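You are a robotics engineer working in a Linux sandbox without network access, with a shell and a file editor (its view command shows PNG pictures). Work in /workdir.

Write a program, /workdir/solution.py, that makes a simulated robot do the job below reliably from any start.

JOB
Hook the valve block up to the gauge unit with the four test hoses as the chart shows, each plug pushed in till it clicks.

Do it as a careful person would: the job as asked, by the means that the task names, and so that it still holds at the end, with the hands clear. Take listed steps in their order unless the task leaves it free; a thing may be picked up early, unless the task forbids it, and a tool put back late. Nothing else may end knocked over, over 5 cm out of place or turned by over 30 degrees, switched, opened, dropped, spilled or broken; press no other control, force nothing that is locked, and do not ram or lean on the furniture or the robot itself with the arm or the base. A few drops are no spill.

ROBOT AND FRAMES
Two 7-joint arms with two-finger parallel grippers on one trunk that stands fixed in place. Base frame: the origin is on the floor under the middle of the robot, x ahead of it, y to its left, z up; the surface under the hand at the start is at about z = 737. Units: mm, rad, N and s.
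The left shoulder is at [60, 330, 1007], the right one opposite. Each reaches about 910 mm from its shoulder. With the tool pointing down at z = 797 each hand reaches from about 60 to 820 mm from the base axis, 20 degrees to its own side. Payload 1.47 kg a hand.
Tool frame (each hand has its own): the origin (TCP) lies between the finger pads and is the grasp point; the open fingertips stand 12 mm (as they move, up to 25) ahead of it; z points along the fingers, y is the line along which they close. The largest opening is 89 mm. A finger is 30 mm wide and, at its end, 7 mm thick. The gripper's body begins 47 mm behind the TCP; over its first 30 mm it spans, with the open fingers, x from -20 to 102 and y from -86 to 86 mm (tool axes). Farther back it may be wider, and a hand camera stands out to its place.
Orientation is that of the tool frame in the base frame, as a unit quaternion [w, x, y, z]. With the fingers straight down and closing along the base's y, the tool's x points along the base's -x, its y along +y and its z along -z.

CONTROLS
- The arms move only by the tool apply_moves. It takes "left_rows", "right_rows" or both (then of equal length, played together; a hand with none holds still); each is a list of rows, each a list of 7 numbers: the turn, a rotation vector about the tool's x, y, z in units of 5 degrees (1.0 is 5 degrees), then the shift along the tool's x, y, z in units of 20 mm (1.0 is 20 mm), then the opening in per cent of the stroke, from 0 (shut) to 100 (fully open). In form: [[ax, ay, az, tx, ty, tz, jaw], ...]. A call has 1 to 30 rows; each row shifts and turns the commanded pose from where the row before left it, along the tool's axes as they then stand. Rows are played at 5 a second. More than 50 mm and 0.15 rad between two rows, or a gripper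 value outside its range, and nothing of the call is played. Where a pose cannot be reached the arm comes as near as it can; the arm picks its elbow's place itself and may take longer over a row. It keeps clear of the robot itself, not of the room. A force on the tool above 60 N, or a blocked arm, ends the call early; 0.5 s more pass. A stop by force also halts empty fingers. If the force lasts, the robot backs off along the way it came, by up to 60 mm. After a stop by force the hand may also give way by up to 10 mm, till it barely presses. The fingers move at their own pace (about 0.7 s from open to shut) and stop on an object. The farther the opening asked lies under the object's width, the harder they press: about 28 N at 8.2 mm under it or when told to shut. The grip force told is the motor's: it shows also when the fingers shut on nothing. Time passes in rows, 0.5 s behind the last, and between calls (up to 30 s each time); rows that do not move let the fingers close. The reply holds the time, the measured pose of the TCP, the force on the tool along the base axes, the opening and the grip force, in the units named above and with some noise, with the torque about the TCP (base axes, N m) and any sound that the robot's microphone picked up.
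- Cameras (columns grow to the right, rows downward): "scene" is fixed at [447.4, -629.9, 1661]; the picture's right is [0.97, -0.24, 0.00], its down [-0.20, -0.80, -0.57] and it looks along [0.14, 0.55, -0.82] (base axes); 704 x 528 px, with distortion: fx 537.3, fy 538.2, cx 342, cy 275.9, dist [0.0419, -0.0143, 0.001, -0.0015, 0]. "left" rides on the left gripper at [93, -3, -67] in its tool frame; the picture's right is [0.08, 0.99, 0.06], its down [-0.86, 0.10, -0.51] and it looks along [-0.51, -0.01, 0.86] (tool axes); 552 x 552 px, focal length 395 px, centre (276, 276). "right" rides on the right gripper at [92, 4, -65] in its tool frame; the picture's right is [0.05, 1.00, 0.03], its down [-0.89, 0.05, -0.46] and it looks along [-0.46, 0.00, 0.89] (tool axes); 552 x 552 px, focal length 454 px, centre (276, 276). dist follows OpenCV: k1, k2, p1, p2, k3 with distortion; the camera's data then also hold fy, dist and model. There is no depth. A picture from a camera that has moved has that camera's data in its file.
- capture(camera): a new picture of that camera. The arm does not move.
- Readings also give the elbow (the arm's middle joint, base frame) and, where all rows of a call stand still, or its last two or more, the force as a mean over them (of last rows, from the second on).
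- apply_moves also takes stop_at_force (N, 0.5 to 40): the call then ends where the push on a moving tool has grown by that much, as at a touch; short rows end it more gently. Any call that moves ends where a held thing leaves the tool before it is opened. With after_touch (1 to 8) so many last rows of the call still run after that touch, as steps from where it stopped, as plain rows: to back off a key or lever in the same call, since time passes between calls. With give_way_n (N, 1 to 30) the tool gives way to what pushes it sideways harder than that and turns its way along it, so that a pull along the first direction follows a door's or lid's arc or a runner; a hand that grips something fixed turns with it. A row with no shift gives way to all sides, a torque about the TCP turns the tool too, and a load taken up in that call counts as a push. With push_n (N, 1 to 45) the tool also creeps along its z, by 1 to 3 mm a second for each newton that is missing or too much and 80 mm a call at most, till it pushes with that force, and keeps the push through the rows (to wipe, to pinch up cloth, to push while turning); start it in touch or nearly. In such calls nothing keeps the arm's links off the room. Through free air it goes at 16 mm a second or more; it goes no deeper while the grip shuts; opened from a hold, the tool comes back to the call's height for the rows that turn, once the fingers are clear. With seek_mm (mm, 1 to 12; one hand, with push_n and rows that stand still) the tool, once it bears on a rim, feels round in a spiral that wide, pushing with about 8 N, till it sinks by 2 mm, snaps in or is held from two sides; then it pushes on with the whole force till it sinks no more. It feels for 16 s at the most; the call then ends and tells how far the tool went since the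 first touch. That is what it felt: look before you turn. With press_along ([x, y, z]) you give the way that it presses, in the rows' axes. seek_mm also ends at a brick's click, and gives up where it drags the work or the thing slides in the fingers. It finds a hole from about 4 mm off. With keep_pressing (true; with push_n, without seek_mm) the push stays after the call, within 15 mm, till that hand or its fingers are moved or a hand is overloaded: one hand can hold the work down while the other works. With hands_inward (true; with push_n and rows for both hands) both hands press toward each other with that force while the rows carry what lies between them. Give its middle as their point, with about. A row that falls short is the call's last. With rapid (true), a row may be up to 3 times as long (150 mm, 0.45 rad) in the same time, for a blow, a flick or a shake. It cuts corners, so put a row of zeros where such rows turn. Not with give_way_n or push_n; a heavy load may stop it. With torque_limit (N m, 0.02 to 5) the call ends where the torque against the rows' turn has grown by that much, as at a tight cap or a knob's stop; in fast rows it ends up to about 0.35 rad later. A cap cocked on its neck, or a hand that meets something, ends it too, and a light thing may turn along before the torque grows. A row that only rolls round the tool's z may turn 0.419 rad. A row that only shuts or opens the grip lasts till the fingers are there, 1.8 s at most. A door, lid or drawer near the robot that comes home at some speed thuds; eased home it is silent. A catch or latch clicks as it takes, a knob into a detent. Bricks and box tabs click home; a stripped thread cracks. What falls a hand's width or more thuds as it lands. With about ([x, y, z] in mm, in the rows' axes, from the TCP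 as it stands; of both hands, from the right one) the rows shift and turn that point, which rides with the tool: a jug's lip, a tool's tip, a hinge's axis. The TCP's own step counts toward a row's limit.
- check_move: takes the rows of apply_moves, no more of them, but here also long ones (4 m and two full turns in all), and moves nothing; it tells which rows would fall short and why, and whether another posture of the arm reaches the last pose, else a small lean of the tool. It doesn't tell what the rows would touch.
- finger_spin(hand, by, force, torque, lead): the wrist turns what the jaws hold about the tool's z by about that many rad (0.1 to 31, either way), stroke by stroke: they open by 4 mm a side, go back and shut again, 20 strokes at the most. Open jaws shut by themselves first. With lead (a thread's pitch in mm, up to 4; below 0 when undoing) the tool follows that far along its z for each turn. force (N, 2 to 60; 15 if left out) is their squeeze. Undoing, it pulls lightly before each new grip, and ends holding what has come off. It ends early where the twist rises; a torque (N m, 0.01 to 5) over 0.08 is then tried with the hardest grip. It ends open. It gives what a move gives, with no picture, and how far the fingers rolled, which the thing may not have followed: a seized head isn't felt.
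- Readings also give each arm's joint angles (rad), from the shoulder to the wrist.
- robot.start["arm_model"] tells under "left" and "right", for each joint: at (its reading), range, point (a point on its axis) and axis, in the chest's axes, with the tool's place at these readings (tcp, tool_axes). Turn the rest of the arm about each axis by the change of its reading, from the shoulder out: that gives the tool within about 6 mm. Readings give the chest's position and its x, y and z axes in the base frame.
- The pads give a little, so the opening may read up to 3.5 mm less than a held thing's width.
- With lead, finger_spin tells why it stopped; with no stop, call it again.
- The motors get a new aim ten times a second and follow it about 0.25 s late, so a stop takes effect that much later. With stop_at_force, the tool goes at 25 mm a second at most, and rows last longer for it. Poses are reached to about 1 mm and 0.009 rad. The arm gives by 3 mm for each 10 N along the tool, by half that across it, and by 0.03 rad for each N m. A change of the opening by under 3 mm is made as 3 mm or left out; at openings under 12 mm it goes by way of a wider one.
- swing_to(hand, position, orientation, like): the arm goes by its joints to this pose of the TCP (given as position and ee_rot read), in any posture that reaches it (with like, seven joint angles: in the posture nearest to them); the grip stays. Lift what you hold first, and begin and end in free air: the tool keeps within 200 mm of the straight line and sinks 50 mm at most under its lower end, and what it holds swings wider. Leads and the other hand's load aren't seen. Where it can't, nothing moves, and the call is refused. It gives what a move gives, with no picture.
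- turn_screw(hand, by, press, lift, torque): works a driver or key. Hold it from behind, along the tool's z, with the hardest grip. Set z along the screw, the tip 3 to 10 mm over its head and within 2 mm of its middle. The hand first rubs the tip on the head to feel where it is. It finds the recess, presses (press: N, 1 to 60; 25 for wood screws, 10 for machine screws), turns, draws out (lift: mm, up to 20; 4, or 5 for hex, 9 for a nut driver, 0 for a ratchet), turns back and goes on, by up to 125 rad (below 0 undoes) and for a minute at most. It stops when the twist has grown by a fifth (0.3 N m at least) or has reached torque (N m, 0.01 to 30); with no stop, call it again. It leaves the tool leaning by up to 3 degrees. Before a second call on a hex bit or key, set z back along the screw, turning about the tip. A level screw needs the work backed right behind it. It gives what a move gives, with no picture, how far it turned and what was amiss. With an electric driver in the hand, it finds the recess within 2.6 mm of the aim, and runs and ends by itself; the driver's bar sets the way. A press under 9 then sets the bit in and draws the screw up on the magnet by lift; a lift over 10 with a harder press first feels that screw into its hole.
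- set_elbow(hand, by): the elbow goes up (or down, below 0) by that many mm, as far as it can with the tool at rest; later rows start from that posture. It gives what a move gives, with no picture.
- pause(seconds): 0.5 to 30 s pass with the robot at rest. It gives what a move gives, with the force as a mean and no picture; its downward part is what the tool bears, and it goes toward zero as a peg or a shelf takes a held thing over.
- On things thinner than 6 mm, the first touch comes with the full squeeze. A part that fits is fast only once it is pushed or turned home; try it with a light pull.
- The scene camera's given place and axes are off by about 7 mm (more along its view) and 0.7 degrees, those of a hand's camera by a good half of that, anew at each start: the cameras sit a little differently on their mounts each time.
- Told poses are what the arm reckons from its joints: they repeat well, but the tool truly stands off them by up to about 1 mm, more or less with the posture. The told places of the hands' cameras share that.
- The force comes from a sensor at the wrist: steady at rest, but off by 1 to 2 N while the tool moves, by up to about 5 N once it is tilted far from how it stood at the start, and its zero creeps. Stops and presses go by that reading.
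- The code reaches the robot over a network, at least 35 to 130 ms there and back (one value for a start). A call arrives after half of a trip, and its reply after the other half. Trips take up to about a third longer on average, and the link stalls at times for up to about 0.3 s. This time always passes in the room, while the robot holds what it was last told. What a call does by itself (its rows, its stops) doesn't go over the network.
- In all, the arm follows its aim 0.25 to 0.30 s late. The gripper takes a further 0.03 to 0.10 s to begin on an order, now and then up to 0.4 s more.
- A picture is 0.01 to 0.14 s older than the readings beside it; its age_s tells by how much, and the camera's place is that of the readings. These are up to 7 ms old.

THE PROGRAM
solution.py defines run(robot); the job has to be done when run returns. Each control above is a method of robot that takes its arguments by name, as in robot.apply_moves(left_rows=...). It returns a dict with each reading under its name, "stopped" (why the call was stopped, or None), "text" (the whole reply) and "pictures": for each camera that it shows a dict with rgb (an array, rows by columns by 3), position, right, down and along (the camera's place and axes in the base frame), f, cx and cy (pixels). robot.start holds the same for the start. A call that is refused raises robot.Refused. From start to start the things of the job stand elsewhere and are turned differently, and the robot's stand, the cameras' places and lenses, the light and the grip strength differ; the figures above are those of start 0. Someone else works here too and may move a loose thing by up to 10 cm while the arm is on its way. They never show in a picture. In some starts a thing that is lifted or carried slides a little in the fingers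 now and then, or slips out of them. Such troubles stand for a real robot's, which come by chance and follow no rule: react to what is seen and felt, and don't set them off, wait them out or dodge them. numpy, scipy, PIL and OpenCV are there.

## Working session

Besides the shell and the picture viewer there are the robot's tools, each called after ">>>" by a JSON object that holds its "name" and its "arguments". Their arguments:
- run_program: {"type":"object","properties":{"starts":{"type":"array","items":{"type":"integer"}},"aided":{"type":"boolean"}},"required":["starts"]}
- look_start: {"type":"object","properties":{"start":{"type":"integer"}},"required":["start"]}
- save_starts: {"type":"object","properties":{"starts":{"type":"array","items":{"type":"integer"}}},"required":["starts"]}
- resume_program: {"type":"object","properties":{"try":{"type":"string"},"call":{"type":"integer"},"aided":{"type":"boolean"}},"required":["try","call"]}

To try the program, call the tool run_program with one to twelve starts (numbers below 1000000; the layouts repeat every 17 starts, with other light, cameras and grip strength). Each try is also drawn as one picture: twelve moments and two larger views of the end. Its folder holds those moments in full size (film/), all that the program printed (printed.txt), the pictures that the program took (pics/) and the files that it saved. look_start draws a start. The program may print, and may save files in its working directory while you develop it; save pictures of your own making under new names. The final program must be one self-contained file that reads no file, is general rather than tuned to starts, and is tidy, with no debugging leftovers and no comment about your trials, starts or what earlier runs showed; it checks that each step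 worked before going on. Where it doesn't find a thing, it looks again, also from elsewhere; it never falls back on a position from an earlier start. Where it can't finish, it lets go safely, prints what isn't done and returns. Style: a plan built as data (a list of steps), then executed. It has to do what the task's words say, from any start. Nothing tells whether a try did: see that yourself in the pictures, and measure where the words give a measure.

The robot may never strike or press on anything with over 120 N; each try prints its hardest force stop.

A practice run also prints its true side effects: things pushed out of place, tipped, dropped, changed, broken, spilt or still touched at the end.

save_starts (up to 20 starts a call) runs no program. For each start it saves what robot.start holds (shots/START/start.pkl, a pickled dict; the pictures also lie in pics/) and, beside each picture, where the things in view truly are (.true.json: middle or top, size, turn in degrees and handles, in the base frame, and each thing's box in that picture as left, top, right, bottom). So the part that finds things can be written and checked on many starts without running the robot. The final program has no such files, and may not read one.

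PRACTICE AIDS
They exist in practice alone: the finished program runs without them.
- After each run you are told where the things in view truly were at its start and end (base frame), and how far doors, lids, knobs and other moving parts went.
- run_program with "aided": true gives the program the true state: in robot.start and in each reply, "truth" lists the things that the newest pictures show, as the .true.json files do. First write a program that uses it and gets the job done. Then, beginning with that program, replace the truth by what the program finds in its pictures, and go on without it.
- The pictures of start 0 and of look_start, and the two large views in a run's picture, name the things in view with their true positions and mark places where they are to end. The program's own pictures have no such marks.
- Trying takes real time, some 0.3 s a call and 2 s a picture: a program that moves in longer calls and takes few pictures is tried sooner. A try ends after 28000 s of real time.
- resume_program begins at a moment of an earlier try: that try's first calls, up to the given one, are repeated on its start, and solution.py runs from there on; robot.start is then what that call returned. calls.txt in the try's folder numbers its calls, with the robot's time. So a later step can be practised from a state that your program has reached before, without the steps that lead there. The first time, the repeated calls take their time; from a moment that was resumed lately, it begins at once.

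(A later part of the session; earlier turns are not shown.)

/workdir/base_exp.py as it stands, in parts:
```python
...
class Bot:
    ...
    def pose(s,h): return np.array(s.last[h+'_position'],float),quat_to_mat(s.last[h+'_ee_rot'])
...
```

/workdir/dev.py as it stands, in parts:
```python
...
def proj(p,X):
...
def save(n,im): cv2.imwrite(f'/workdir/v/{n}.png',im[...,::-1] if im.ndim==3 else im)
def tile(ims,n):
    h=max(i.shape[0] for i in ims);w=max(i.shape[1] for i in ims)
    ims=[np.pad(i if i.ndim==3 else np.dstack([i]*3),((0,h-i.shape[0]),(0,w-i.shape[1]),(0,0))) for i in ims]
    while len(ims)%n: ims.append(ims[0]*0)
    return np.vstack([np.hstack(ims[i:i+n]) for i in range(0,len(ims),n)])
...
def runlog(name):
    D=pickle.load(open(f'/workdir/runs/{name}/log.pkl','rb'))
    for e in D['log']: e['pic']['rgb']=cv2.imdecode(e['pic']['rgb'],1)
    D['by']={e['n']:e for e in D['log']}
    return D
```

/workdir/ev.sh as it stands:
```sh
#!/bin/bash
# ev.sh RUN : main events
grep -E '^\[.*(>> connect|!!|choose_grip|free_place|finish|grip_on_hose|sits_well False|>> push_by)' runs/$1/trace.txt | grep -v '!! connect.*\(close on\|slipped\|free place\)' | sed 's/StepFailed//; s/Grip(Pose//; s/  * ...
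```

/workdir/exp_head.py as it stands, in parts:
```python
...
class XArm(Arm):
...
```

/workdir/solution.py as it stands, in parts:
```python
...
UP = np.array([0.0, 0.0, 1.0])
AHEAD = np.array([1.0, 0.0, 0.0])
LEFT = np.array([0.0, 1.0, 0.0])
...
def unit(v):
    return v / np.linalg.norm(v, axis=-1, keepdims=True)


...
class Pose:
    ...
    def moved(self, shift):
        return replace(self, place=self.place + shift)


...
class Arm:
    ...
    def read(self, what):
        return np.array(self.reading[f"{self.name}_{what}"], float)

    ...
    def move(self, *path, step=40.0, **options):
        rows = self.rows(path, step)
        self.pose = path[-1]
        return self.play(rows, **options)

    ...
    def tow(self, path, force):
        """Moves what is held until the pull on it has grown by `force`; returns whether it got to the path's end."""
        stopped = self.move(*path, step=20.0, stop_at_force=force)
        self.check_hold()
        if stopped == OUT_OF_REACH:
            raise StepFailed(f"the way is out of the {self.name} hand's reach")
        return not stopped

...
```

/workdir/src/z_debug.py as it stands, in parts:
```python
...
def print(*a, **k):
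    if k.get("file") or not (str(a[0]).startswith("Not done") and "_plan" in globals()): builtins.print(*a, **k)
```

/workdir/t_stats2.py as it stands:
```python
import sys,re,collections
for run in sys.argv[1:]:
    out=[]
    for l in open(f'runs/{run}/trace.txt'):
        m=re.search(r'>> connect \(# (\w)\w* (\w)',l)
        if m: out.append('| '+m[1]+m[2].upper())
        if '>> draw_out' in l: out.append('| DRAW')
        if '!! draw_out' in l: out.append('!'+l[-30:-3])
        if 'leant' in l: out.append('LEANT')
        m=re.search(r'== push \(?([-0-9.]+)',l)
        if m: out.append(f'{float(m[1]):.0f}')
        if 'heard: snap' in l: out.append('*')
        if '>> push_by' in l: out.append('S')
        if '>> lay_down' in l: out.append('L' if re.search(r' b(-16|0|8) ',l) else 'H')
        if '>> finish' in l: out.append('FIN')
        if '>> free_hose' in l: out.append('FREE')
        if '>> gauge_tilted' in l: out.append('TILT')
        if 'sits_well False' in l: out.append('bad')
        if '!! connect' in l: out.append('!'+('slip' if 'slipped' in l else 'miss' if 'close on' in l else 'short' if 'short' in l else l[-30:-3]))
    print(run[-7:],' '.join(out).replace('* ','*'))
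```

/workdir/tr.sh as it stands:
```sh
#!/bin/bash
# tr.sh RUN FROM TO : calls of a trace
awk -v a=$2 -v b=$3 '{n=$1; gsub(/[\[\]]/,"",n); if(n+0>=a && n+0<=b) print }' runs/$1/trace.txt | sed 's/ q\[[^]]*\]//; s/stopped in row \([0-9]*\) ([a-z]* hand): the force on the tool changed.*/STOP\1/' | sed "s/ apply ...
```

```bash
cd /workdir; python3 t_stats2.py $(ls runs | grep 028); cat > tt.sh <<'E'
#!/bin/bash
# compact trace
./tr.sh $1 $2 $3 | grep -v "pic\|check\|contextlib\|w88\|w89\|>> lay_down" | sed 's/ t[0-9]* / /; s/ e[0-9][0-9][0-9][0-9]//; s/\([0-9][0-9]\)\.[0-9]/\1/g; s/  */ /g' | cut -c1-${4:-110}
E
chmod +x tt.sh; ./tt.sh 028_start14 49 150
```

```text
start14 | DRAW FREE L FREE !he hose holds the plug back | DRAW | wV H FREE H FREE !he hose holds the plug back | wV *14 | wG H FREE !he hose holds the plug back | wG H FREE !he hose holds the plug back | wG H FREE !he hose holds the plug back
start16 | DRAW FREE L ! has not come into the open | DRAW | wV !miss | wV !miss | wV !miss | wG *14
start31 | DRAW FREE L | wV *15 | wG H H bad L *14
start33 | DRAW | wV L *15 | wG H *14
start50 | DRAW FREE L ! has not come into the open | DRAW | wV H L *16 | wG H FREE !he hose holds the plug back | wG H FREE !he hose holds the plug back | wG H FREE !he hose holds the plug back
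start65 | DRAW FREE L | wV *13 | wG H *16
start67 | DRAW FREE L ! has not come into the open | DRAW | wV H L *15 | wG *15
start82 | DRAW FREE L | wV *16 | wG H !slip | wG *16
 49 l n3 [645 140 757] F[0.3 -0.3 0.4] w17
 50 l n2 [645 140 777] F[0.7 -1.1 -0.6] w17
[50] == take Plug(white [ 0.7 -0. 17] ax[-100. -0. -0.] s0.00)
[50] >> free_hose (# left)
 52 l n30 [435 13 801] F[2.5 -2.0 -0.7] w17 STOP18
[52] >> at_gauge_edge (# right)
 54 r n21 [643 -174 863] F[0.0 -0.1 -0.3] w0.0
 55 r n15 [672 -178 881] F[-15 -2.9 -1.9] w0.0
 56 l n30 [289 -72 816] F[4.4 -2.1 -0.7] w17 STOP14
 57 l n28 [282 -80 817] F[5.7 -2.6 -1.3] w17 STOP3
 58 r n7 [678 -178 885] F[-13 -3.0 -2.1] w0.0
 59 l n27 [281 -80 818] F[6.4 -2.7 -1.3] w17 STOP3
 60 r n7 [691 -179 891] F[-10 -1.4 -2.9] w0.0
 61 l n27 [278 -83 818] F[5.1 -2.5 -0.9] w17 STOP3
 62 r n3 [693 -179 893] F[-10 -1.9 -2.5] w0.0
 63 l n27 [279 -81 819] F[6.2 -2.4 -1.1] w17 STOP3
 64 r n4 [699 -180 896] F[-8.7 -1.1 -2.3] w0.0
 65 l n27 [278 -82 817] F[6.3 -2.7 -0.8] w17 STOP3
 66 r n4 [704 -180 899] F[-8.0 -1.0 -1.8] w0.0
 67 l n27 [278 -82 819] F[7.0 -3.0 -0.9] w17 STOP3
 68 r n30 [653 -174 867] F[0.2 -0.1 -0.6] w0.0
 69 r n4 [646 -173 863] F[0.1 -0.2 -0.5] w0.0
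 70 r n2 [606 -169 862] F[0.1 -0.1 -0.6] w0.0
 71 r n3 [606 -169 947] F[0.4 0.0 -0.6] w0.0
[72] == free_place Pose([323. 13 757] [90. 0. 0.])
 73 l n7 [304 -41 818] F[5.2 -3.5 -1.1] w17 STOP5
[73] >> free_hose (# left)
 75 l n29 [292 -60 819] F[5.4 -3.3 -1.6] w17 STOP3
[75] >> at_gauge_edge (# right)
 77 r n21 [642 -174 863] F[-0.1 -0.3 -0.8] w0.0
 78 r n15 [672 -178 881] F[-15 -3.0 -1.8] w0.0
 79 l n28 [288 -67 821] F[6.6 -3.3 -1.2] w17 STOP2
 80 r n7 [682 -178 887] F[-12 -2.3 -3.5] w0.0
 81 l n28 [285 -71 821] F[6.3 -3.3 -1.4] w17 STOP3
 82 r n5 [689 -179 890] F[-10 -1.9 -3.3] w0.0
 83 l n27 [284 -72 822] F[6.6 -3.7 -1.1] w17 STOP2
 84 r n4 [693 -179 893] F[-9.5 -1.7 -3.6] w0.0
 85 l n27 [283 -74 821] F[6.8 -2.9 -1.3] w17 STOP2
 86 r n4 [699 -180 895] F[-8.9 -2.0 -2.6] w0.0
 87 l n27 [283 -74 822] F[6.8 -3.1 -1.2] w17 STOP2
 88 r n4 [704 -179 899] F[-8.4 -0.7 -2.4] w0.0
 89 l n27 [283 -74 822] F[6.4 -3.3 -0.7] w17 STOP2
 90 r n30 [653 -176 867] F[0.3 0.2 -0.9] w0.0
 91 r n4 [647 -176 862] F[0.4 -0.3 -0.6] w0.0
 92 r n2 [607 -172 862] F[0.2 -0.1 -0.8] w0.0
 93 r n3 [606 -172 947] F[0.2 -0.2 -1.1] w0.0
 95 l n6 [310 -31 816] F[5.8 -3.9 -1.2] w17 STOP5
[95] !! lay_down StepFailed('the hose holds the plug back')
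[95] !! draw_out StepFailed('the hose holds the plug back')
 96 l n13 [308 -30 758] F[1.5 -0.6 -0.2] w17 STOP13
 97 l n3 [308 -29 758] F[0.0 0.2 0.3] w28
 98 l n5 [307 -29 948] F[-0.2 0.6 -0.2] w28
[99] >> draw_out (# white gauge unit)
[99] >> find_gauge (#)
[116] == choose_grip Grip(Pose([334 -70 757] [145. 0. 0.]) w18 b169 RELAY c107)
[116] == grip_on_hose (Plug(white [299 88 740] ax[ -7. 100. 0.] s0.00) Grip(Pose([334 -70 757] [145. 0. 0.]) w
[116] >> connect (# white valve block 2)
[129] == choose_grip Grip(Pose([334 -71 757] [143. 0. 0.]) w18 b169 RELAY c107)
[129] == grip_on_hose (Plug(white [296 87 740] ax[-10. 99. 0.] s0.00) Grip(Pose([334 -71 757] [143. 0. 0.]) w1
 130 l n15 [334 -71 779] F[-0.6 0.0 0.0] w18
 131 l n11 [334 -72 757] F[-0.6 0.6 -0.1] w18 STOP11
 132 l n3 [334 -72 757] F[-0.8 0.6 -0.2] w3.9
 133 l n2 [334 -72 777] F[-0.2 0.3 -0.2] w3.9
[133] == take Plug(white [-126 -0. 17] ax[-100. -0. 0.] s0.00)
[133] == free_place Pose([423. -66 757] [143. 0. 0.])
 134 l n7 [337 -73 820] F[3.3 -2.1 -1.3] w3.6 STOP3
[134] >> free_hose (# left)
 136 l n30 [336 -75 822] F[3.1 -1.7 -0.7] w3.6 STOP1
[136] >> at_gauge_edge (# right)
 138 r n21 [641 -173 862] F[0.3 -0.5 -1.0] w0.0
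 139 r n15 [672 -176 880] F[-14 -2.4 -2.9] w0.0
 140 l n30 [334 -78 823] F[3.9 -2.1 -0.9] w3.6 STOP2
 141 r n7 [682 -177 885] F[-11 -1.3 -4.8] w0.0
 142 l n30 [333 -79 824] F[3.8 -2.0 -0.9] w3.9 STOP2
 143 r n5 [689 -178 890] F[-10 -1.1 -4.1] w0.0
 144 l n30 [332 -78 823] F[3.2 -1.8 -1.1] w3.9 STOP2
 145 r n4 [693 -178 893] F[-9.5 -0.6 -2.6] w0.0
 146 l n30 [332 -78 823] F[3.1 -1.8 -1.0] w3.9 STOP2
 147 r n4 [699 -178 896] F[-8.9 -0.7 -2.6] w0.0
 148 l n30 [333 -78 823] F[3.0 -2.2 -0.9] w3.9 STOP2
 149 r n4 [703 -179 899] F[-7.9 -0.4 -3.0] w0.0
 150 l n30 [333 -78 823] F[2.9 -1.7 -0.9] w3.9 STOP2
```

```bash
cd /workdir && python3 - <<'E'
import dev, numpy as np, cv2
for r in ('028_start14','028_start31','028_start65','028_start82'):
    D=dev.runlog(r); last=None; print(r)
    for e in D['log']:
        if e['truth']:
            x=[(t['centre'],t['yaw'],t['tilt']) for t in e['truth'] if t['name']=='white hose plug' and t['centre'][1]<-100]
            if x and (last is None or np.abs(np.array(x[0][0])-last).max()>3): print(e['n'],x); last=x[0][0]
D=dev.runlog('028_start14')
print([(e['n'],e['hand'][0],np.round(e['pic']['position'])) for e in D['log'] if e['n']>180 and e['hand']=='right'][:12])
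E
```

```text
028_start14
4 [([724.0, -397.0, 743.0], 148.0, 99)]
101 [([703.0, -368.0, 740.0], 173.0, 91)]
028_start31
4 [([724.0, -397.0, 743.0], 148.0, 99)]
82 [([533.0, -217.0, 740.0], -86.0, 90)]
142 [([447.0, -157.0, 740.0], 115.0, 90)]
158 [([497.0, -113.0, 741.0], 54.0, 93)]
168 [([653.0, -131.0, 865.0], 86.0, 93)]
192 [([500.0, -148.0, 740.0], 45.0, 90)]
202 [([653.0, -129.0, 863.0], 81.0, 91)]
028_start65
4 [([724.0, -398.0, 743.0], 149.0, 98)]
77 [([534.0, -215.0, 740.0], 129.0, 90)]
138 [([524.0, -106.0, 740.0], 81.0, 90)]
148 [([659.0, -127.0, 863.0], 148.0, 91)]
028_start82
4 [([724.0, -398.0, 743.0], 149.0, 98)]
70 [([530.0, -227.0, 740.0], 115.0, 90)]
159 [([630.0, -134.0, 864.0], 173.0, 91)]
[(213, 'r', array([ 312., -168.,  972.])), (247, 'r', array([ 520., -126., 1184.])), (249, 'r', array([ 610., -116., 1162.])), (251, 'r', array([ 360., -107., 1184.])), (253, 'r', array([ 521., -127., 1184.])), (255, 'r', array([ 610., -116., 1163.])), (257, 'r', array([ 360., -107., 1184.])), (259, 'r', array([ 349.,  112., 1192.])), (261, 'r', array([ 530.,   41., 1191.])), (263, 'r', array([ 632., -163., 1048.])), (265, 'r', array([ 440., -156., 1162.])), (267, 'r', array([ 633., -162., 1047.]))]
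```

```bash
cd /workdir && python3 - <<'E'
import dev, numpy as np, cv2
D=dev.runlog('028_start14')
print([(e['n'],e['hand'][0],np.round(e['pic']['position']).tolist()) for e in D['log'] if 99<e['n']<104 or 211<e['n']<215])
ims=[]
for n in (101,213):
    p=D['by'][n]['pic']; u=dev.proj(p,np.array([[690,-350,740.]]))[0].astype(int); print(u)
    im=np.pad(p['rgb'],((100,100),(100,100),(0,0)))[u[1]+20:u[1]+180,u[0]:u[0]+180]
    ims.append(cv2.resize(im,None,fx=3,fy=3,interpolation=cv2.INTER_CUBIC))
for n in (253,267):
    p=D['by'][n]['pic']; u=dev.proj(p,np.array([[690,-350,740.]]))[0].astype(int); print(u)
    im=np.pad(p['rgb'],((100,100),(100,100),(0,0)))[u[1]+20:u[1]+180,u[0]:u[0]+180]
    ims.append(cv2.resize(im,None,fx=3,fy=3,interpolation=cv2.INTER_CUBIC))
dev.save('a',dev.tile(ims,2))
E
```

```text
[(101, 'r', [312.0, -168.0, 973.0]), (213, 'r', [312.0, -168.0, 972.0])]
[ 96 220]
[ 95 222]
[423 360]
[338 438]
```

View /workdir/v/a.png

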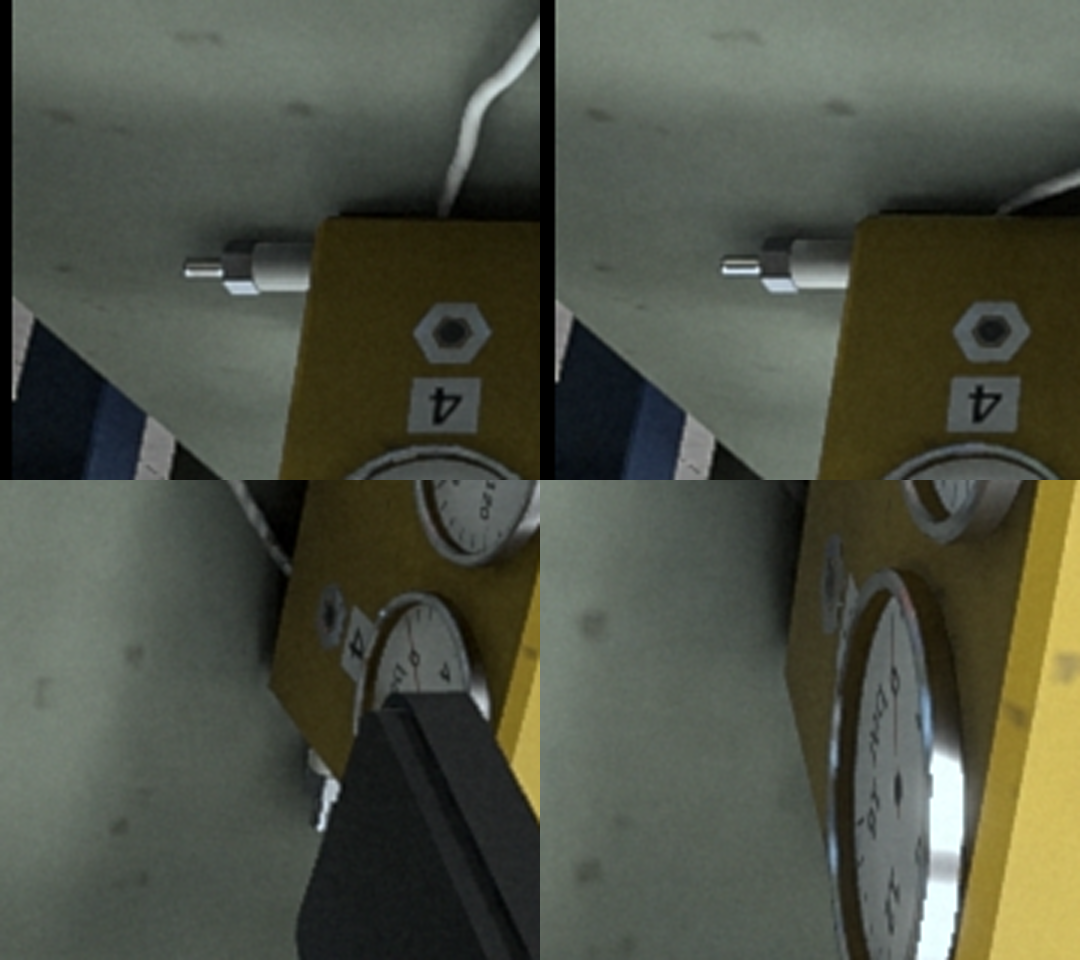

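```bash
cd /workdir && for r in 028_start31 028_start65 028_start82 027_start48 025_start14; do n=$(grep ">> at_gauge_edge\|>> gauge_tilted" runs/$r/trace.txt | head -1 | sed 's/\[\([0-9]*\)\].*/\1/'); echo $r; ./tt.sh $r $n $((n+14)) | grep -v ">>" | sed 's/ w[0-9.]*//; s/ n[0-9]*//; s/^ [0-9]* //' | tr '\n' ';'; echo; done
```

```text
028_start31
l [434 13 800] F[3.0 -2.3 -1.1] STOP18;r [643 -178 862] F[-0.1 0.3 0.1];r [674 -180 879] F[-11 0.8 -2.3];l [337 -42 810] F[1.3 -0.7 -0.8] STOP10;l [329 -52 813] F[4.0 -2.6 -0.8] STOP3;r [679 -180 882] F[-10 2.4 -3.7];l [286 -74 817] F[5.0 -2.5 -1.2] STOP6;l [275 -82 817] F[3.4 -1.7 -0.8] STOP3;r [685 -178 887] F[-10 6.7 -1.4];l [271 -85 819] F[5.9 -2.4 -1.3] STOP2;r [694 -179 892] F[-10 5.2 -0.6];l [268 -87 819] F[3.8 -1.8 -0.9] STOP2;r [695 -180 895] F[-21 4.3 2.7];l [267 -89 820] F[5.2 -2.5 -1.3] STOP3;
028_start65
l [435 11 799] F[2.1 -1.6 -0.9] STOP18;r [644 -178 861] F[0.8 0.0 -0.4];r [676 -180 879] F[-8.0 1.1 -3.5];l [351 -37 808] F[3.2 -2.4 -0.9] STOP9;l [346 -42 811] F[5.3 -3.8 -1.4] STOP2;r [680 -179 882] F[-10 1.7 -3.1];l [273 -81 816] F[3.7 -1.8 -0.8] STOP8;l [268 -88 818] F[5.9 -2.7 -1.3] STOP3;r [685 -176 889] F[-11 5.2 2.1];l [267 -88 818] F[5.6 -2.8 -1.3] STOP3;r [689 -179 893] F[-25 3.3 3.9];l [300 263 817] F[0.2 -0.7 -0.4];r [650 -176 863] F[0.4 -0.2 -0.6];r [610 -173 864] F[0.4 -0.2 -0.7];
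028_start82
l [427 8.1 799] F[2.8 -2.2 -0.7] STOP18;r [643 -177 860] F[-0.3 0.0 -0.1];r [677 -180 880] F[-9.0 -1.0 -1.9];l [281 130 815] F[0.1 -0.1 -0.3];l [299 263 816] F[0.2 -0.5 -0.5];r [644 -175 860] F[-0.2 0.1 0.5];r [604 -171 859] F[-0.6 0.1 0.4];r [604 -171 947] F[0.4 -0.1 -0.1];[60] == free_place Pose([422 233. 756] [90. 0. 0.]);l [422 232 800] F[-0.1 -0.4 -0.4];l [421 232 800] F[0.0 -0.3 -0.3];l [421 233 773] F[-0.1 -0.1 -0.3];l [422 233 757] F[0.3 0.1 0.6] STOP8;l [422 233 757] F[0.1 -0.2 0.1];
027_start48
l [437 16 799] F[2.7 -2.2 -0.7] STOP18;r [643 -176 862] F[0.2 -0.6 -0.6];r [669 -179 879] F[-13 -1.1 -2.3];l [290 -69 816] F[3.3 -1.9 -1.0] STOP13;l [284 -78 816] F[4.7 -2.4 -1.2] STOP3;r [667 -178 879] F[-13 -1.4 -2.0];l [281 -80 818] F[5.3 -2.8 -1.5] STOP3;r [668 -179 880] F[-15 -1.9 -1.8];l [281 -81 818] F[5.2 -2.6 -0.9] STOP3;r [668 -178 880] F[-18 -1.7 -0.8];l [275 -80 816] F[-0.6 -0.3 -0.4] STOP3;r [671 -179 883] F[-14 -2.4 -1.4];l [300 263 818] F[0.0 -0.4 -0.7];r [626 -173 858] F[0.5 -0.4 -0.5];
025_start14
l [458 37 811] F[3.5 -2.7 -1.1] STOP15;r [642 -174 861] F[0.2 -0.3 -0.5];r [676 -177 882] F[-14 -2.2 -1.9];l [311 -29 803] F[0.3 0.4 -0.3];r [643 -174 862] F[-0.1 -0.2 -0.5];r [603 -170 862] F[0.0 -0.1 -0.6];r [604 -170 947] F[0.0 -0.4 -0.8];l [480 119 814] F[2.2 -4.5 -1.0] STOP14;[59] !! lay_down StepFailed('the hose holds the plug back');[59] !! connect StepFailed('the hose holds the plug back');l [478 121 758] F[1.2 -2.4 0.4] STOP12;l [477 122 758] F[0.0 0.0 0.4];l [478 119 946] F[0.1 0.2 0.5];
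```

```bash
cd /workdir && for r in 028_start16 028_start50; do ./ev.sh $r 170 | grep -v grip_on_hose; python3 - <<E
import dev, numpy as np
D=dev.runlog('$r'); last=None
for e in D['log']:
    if e['truth']:
        x=[t['centre'] for t in e['truth'] if t['name']=='white hose plug']
        if len(x)==2 and (last is None or np.abs(np.array(x)-last).max()>8): print(e['n'],x); last=x
E
done
```

```text
[49] == choose_grip ([662. -87.3 767.6] [-30.2 9. 0. ]) w21 b0 DIRECT c8)
[56] == free_place Pose([ 335.4 -312.2 767.8] [-40. 9. 0.])
[73] !! draw_out ('its plug has not come into the open')
[80] == choose_grip ([ 336.2 -312. 767.6] [-41. 9. 0.]) w27 b0 DIRECT c0)
[80] >> connect (# white valve block 2)
[95] == choose_grip ([679. 23.8 769.8] [-33. 32. 0.]) w24 b198 RELAY c154)
[100] !! take ('the fingers did not close on it')
[104] >> connect (# white valve block 2)
[117] == choose_grip ([684.2 9.5 769.5] [-23. 22. 0.]) w22 b198 RELAY c141)
[122] !! take ('the fingers did not close on it')
[126] >> connect (# white valve block 2)
[139] == choose_grip ([672.3 71.1 769.8] [52. 32. 0.]) w24 b123 RELAY c132)
[144] !! take ('the fingers did not close on it')
[149] >> connect (# white gauge unit 0)
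[154] == choose_grip ([ 336.1 -312.5 767.6] [-39.7 9. 0. ]) w27 b0 DIRECT c0)
4 [[172.0, 57.0, 741.0], [678.0, -97.0, 748.0]]
65 [[175.0, 52.0, 741.0], [350.0, -324.0, 748.0]]
161 [[178.0, 48.0, 739.0], [656.0, -143.0, 871.0]]
171 [[178.0, 48.0, 738.0], [682.0, -67.0, 801.0]]
193 [[181.0, 46.0, 738.0], [709.0, -65.0, 784.0]]
[47] == choose_grip ([ 648.3 -117.5 766.9] [-48.5 9. 0. ]) w21 b0 DIRECT c8)
[54] == free_place Pose([ 335.4 -313. 766.9] [-40. 9. 0.])
[71] !! draw_out ('its plug has not come into the open')
[78] == choose_grip ([ 333.5 -315.5 766.6] [-42.1 9. 0. ]) w27 b0 DIRECT c0)
[78] >> connect (# white valve block 2)
[95] == choose_grip ([ 288.8 -140.1 764.9] [167. 0. 0.]) w18 b213 RELAY c118)
[99] == free_place Pose([514.9 -59.5 764.9] [167. 0. 0.])
[124] == choose_grip ([ 418.8 -213.9 767.7] [127.7 -14. 0. ]) w22 b0 RELAY c53)
[128] == free_place Pose([610.5 16.8 767.7] [220. -14. 0.])
[140] == choose_grip ([606.7 12.4 766.6] [37.8 9. 0. ]) w27 b0 DIRECT c0)
[171] >> connect (# white gauge unit 0)
[188] == choose_grip ([280.6 -53.5 764.9] [-161. 0. 0.]) w18 b183 RELAY c111)
[192] == free_place Pose([558.6 -55.7 764.9] [-161. 0. 0.])
[195] !! lay_down ('the hose holds the plug back')
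[195] !! connect ('the hose holds the plug back')
[199] >> connect (# white gauge unit 0)
[222] == choose_grip ([282.4 -51.2 764.9] [19. 0. 0.]) w18 b243 RELAY c129)
[226] == free_place Pose([ 638.6 -155.7 764.9] [19. 0. 0.])
[229] !! lay_down ('the hose holds the plug back')
[229] !! connect ('the hose holds the plug back')
[233] >> connect (# white gauge unit 0)
[250] == choose_grip ([303.5 -44. 764.9] [-162. 0. 0.]) w18 b273 RELAY c133)
[254] == free_place Pose([578.6 -35.7 764.9] [-162. 0. 0.])
[257] !! lay_down ('the hose holds the plug back')
[257] !! connect ('the hose holds the plug back')
4 [[218.0, 38.0, 680.0], [661.0, -132.0, 748.0]]
63 [[244.0, -109.0, 501.0], [348.0, -328.0, 749.0]]
67 [[242.0, -132.0, 500.0], [348.0, -328.0, 749.0]]
109 [[244.0, -87.0, 470.0], [429.0, -228.0, 748.0]]
137 [[231.0, -88.0, 596.0], [622.0, 24.0, 748.0]]
147 [[229.0, -82.0, 627.0], [640.0, 68.0, 829.0]]
149 [[225.0, -75.0, 650.0], [672.0, 70.0, 801.0]]
167 [[225.0, -70.0, 671.0], [698.0, 74.0, 784.0]]
263 [[228.0, -61.0, 671.0], [698.0, 73.0, 784.0]]
```

```bash
cd /workdir; cat exp_head.py | head -40; head -30 x_peel.py
```

```text
np.set_printoptions(suppress=True, precision=1, linewidth=200)
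class XArm(Arm):
    def __init__(self, robot, name):
        self.robot, self.name, self.side = robot, name, SIDE_OF[name]
        self.reading = robot.start; self.pose = self.measured(); self.opening = 0.0; self.mount = np.zeros(6)
def truth_of(robot, cam, name, near):
    r = robot.capture(camera=cam); T = [t for t in r['truth'] if t['name'] == name]
    t = min(T, key=lambda t: np.linalg.norm(np.array(t['centre']) - near)); return t['centre'], t['tilt']

_CAP = 330
_plan = 0
def _peek(self):
    self.find_gauge(); _t("PANEL", _fmt(self.panels[GAUGE]))
def _peel(self, colour):
    arm, panel = self.call(GAUGE), self.panels[GAUGE]
    bench_map = self.overview(arm, panel.middle - 90 * panel.inward - 60 * panel.rightward, 430.0)
    hose = bench_map.longest_hose(colour)
    gaps = unit_boxes(panel)[0].distance(hose)
    k = int(np.argmin(gaps)); _t("GAPS", len(hose), k, gaps[::3])
    part = max(hose[k:], hose[k::-1], key=len)
    axis = unit(part[0] - part[4])
    plug = Plug(colour, part[0] + TAIL * self.scale * axis, axis)
    grip = self.choose_grip(arm, list(hose_grips(arm, part, self.bench, self.scale)), bench_map, bench_map.clutter(plug, part))
    self.tried.append(grip)
    arm.opening = grip.opening
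    arm.go(self.raised(grip.above(80)), grip.above(80), grip.above(22))
    arm.move(grip.above(-5), step=2.5, stop_at_force=4.0)
    arm.grip(0.0)
    arm.go(arm.pose.moved(8 * UP - 10 * panel.inward))
    reach = np.linalg.norm(grip.point - part[0])
    side = np.sign((part[0] - grip.point) @ panel.rightward)
    way = unit(-panel.inward + 0.5 * side * panel.rightward)
    goal = part[0] + 0.9 * reach * way
    arm.move(arm.pose.moved((goal - grip.point) * [1, 1, 0] + 10 * panel.inward), step=10.0, stop_at_force=6.0)
    for _ in range(36):
        arm.shift(7 * way, step=7.0)
        if np.linalg.norm(arm.read("force")) > 25: break
    arm.look(); _t("TRUE", [(t['centre'],t['yaw'],t['tilt']) for t in self.robot.truth if t['name']=='gauge unit'])
```

```bash
cd /workdir && cat > exp2.py <<'E'

def arms_of(robot):
    L, R = XArm(robot, "left"), XArm(robot, "right"); L.other, R.other = R, L
    for a in (L, R): a.clicked = False; a.held_width = 10
    return L, R
def show(robot, L, R, tag, cam="scene"):
    r = robot.capture(camera=cam)
    T = [(t['centre'], t.get('yaw'), t.get('tilt')) for t in r['truth'] if t['name'] == 'gauge unit' or t['name'] == 'white hose plug' and t['centre'][0] > 480]
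    print(tag, L.read("position"), L.read("force"), T)
def run(robot):
    L, R = arms_of(robot)
    show(robot, L, R, "stuck")
    toward = unit(np.array([680, -340, L.pose.place[2]]) - L.pose.place)
    p0 = L.pose
    L.move(p0.moved(50 * toward - 45 * UP), step=10.0); robot.pause(seconds=1.0)
    show(robot, L, R, "slack")
    print(L.tow([p0.moved(-30 * toward - 50 * UP)], 9.0))
    show(robot, L, R, "low pull")
    L.move(p0.moved(50 * toward - 45 * UP), step=10.0)
    print(L.tow([p0.moved(30 * toward - 50 * UP + 130 * LEFT + 50 * AHEAD), p0.moved(-50 * UP + 250 * LEFT + 50 * AHEAD)], 9.0))
    show(robot, L, R, "side pull")
E
cat src/[a-i]_*.py exp_head.py exp2.py > solution.py
```

```text
(no output)
```

>>> {"name": "resume_program", "arguments": {"try": "028_start14", "call": 67, "aided": true}}

```text
start 14: the program ran to its end; ended at 147 s after 9 calls; force stops 0; side effects: th unit is still touched; th white hose a is still touched; picture: runs/029_start14/film.png
truly, at the start (base frame, mm): red gauge hose middle [584.0, -3.0, 736.0]; red hose plug middle [661.0, 251.0, 740.0], turned 60.0 degrees; red hose plug middle [595.0, -228.0, 740.0], turned -50.0 degrees; green gauge hose middle [500.0, -51.0, 735.0]; green hose plug middle [521.0, 195.0, 740.0], turned 113.0 degrees; green hose plug middle [484.0, -307.0, 740.0], turned 66.0 degrees; white gauge hose middle [688.0, -122.0, 735.0]; white hose plug middle [644.0, 153.0, 740.0], turned 100.0 degrees; white hose plug middle [724.0, -397.0, 743.0], turned 148.0 degrees; blue gauge hose middle [556.0, -90.0, 735.0]; blue hose plug middle [558.0, 179.0, 740.0], turned 92.0 degrees; blue hose plug middle [509.0, -359.0, 740.0], turned 80.0 degrees; bag sealer time dial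 middle [616.0, -589.0, 925.0], turned to 60.0 degrees (shut 0.0, open 120.0)
truly, at the end (base frame, mm): red gauge hose middle [584.0, -4.0, 736.0]; red hose plug middle [661.0, 251.0, 740.0], turned 60.0 degrees; red hose plug middle [590.0, -241.0, 740.0], turned -36.0 degrees; green gauge hose middle [500.0, -51.0, 735.0]; green hose plug middle [521.0, 195.0, 740.0], turned 113.0 degrees; green hose plug middle [484.0, -307.0, 740.0], turned 68.0 degrees; white gauge hose middle [458.0, -60.0, 740.0]; white hose plug middle [325.0, 181.0, 752.0], turned 55.0 degrees; white hose plug middle [593.0, -298.0, 740.0], turned -166.0 degrees; blue gauge hose middle [556.0, -90.0, 735.0]; blue hose plug middle [558.0, 179.0, 740.0], turned 94.0 degrees; blue hose plug middle [509.0, -360.0, 740.0], turned 82.0 degrees; gauge unit middle [761.0, -188.0, 817.0], turned -96.0 degrees; bag sealer time dial middle [616.0, -589.0, 925.0], turned to 60.0 degrees (shut 0.0, open 120.0)
truly, parts that move: bag sealer time dial turns from 0 (shut) to 120 (open) degrees: 60 at the start, 60 to 60 on the way, 60 at the end
stuck [279.  -82.1 819.2] [ 7.  -3.  -0.9] [([706.0, -368.0, 750.0], 174.0, 90), ([761.0, -188.0, 817.0], -96.0, 13)]
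slack [ 316.8 -107.8  772.7] [ 0.3  0.1 -0.5] [([702.0, -367.0, 740.0], 150.0, 92), ([761.0, -188.0, 817.0], -96.0, 13)]
True
low pull [249.6 -64.7 769.4] [0.2 0.  0.3] [([687.0, -359.0, 740.0], -155.0, 90), ([761.0, -188.0, 817.0], -96.0, 13)]
True
side pull [327.2 169.  769.8] [ 0.  -0.1 -0.2] [([593.0, -298.0, 740.0], -166.0, 90), ([761.0, -188.0, 817.0], -96.0, 13)]
```

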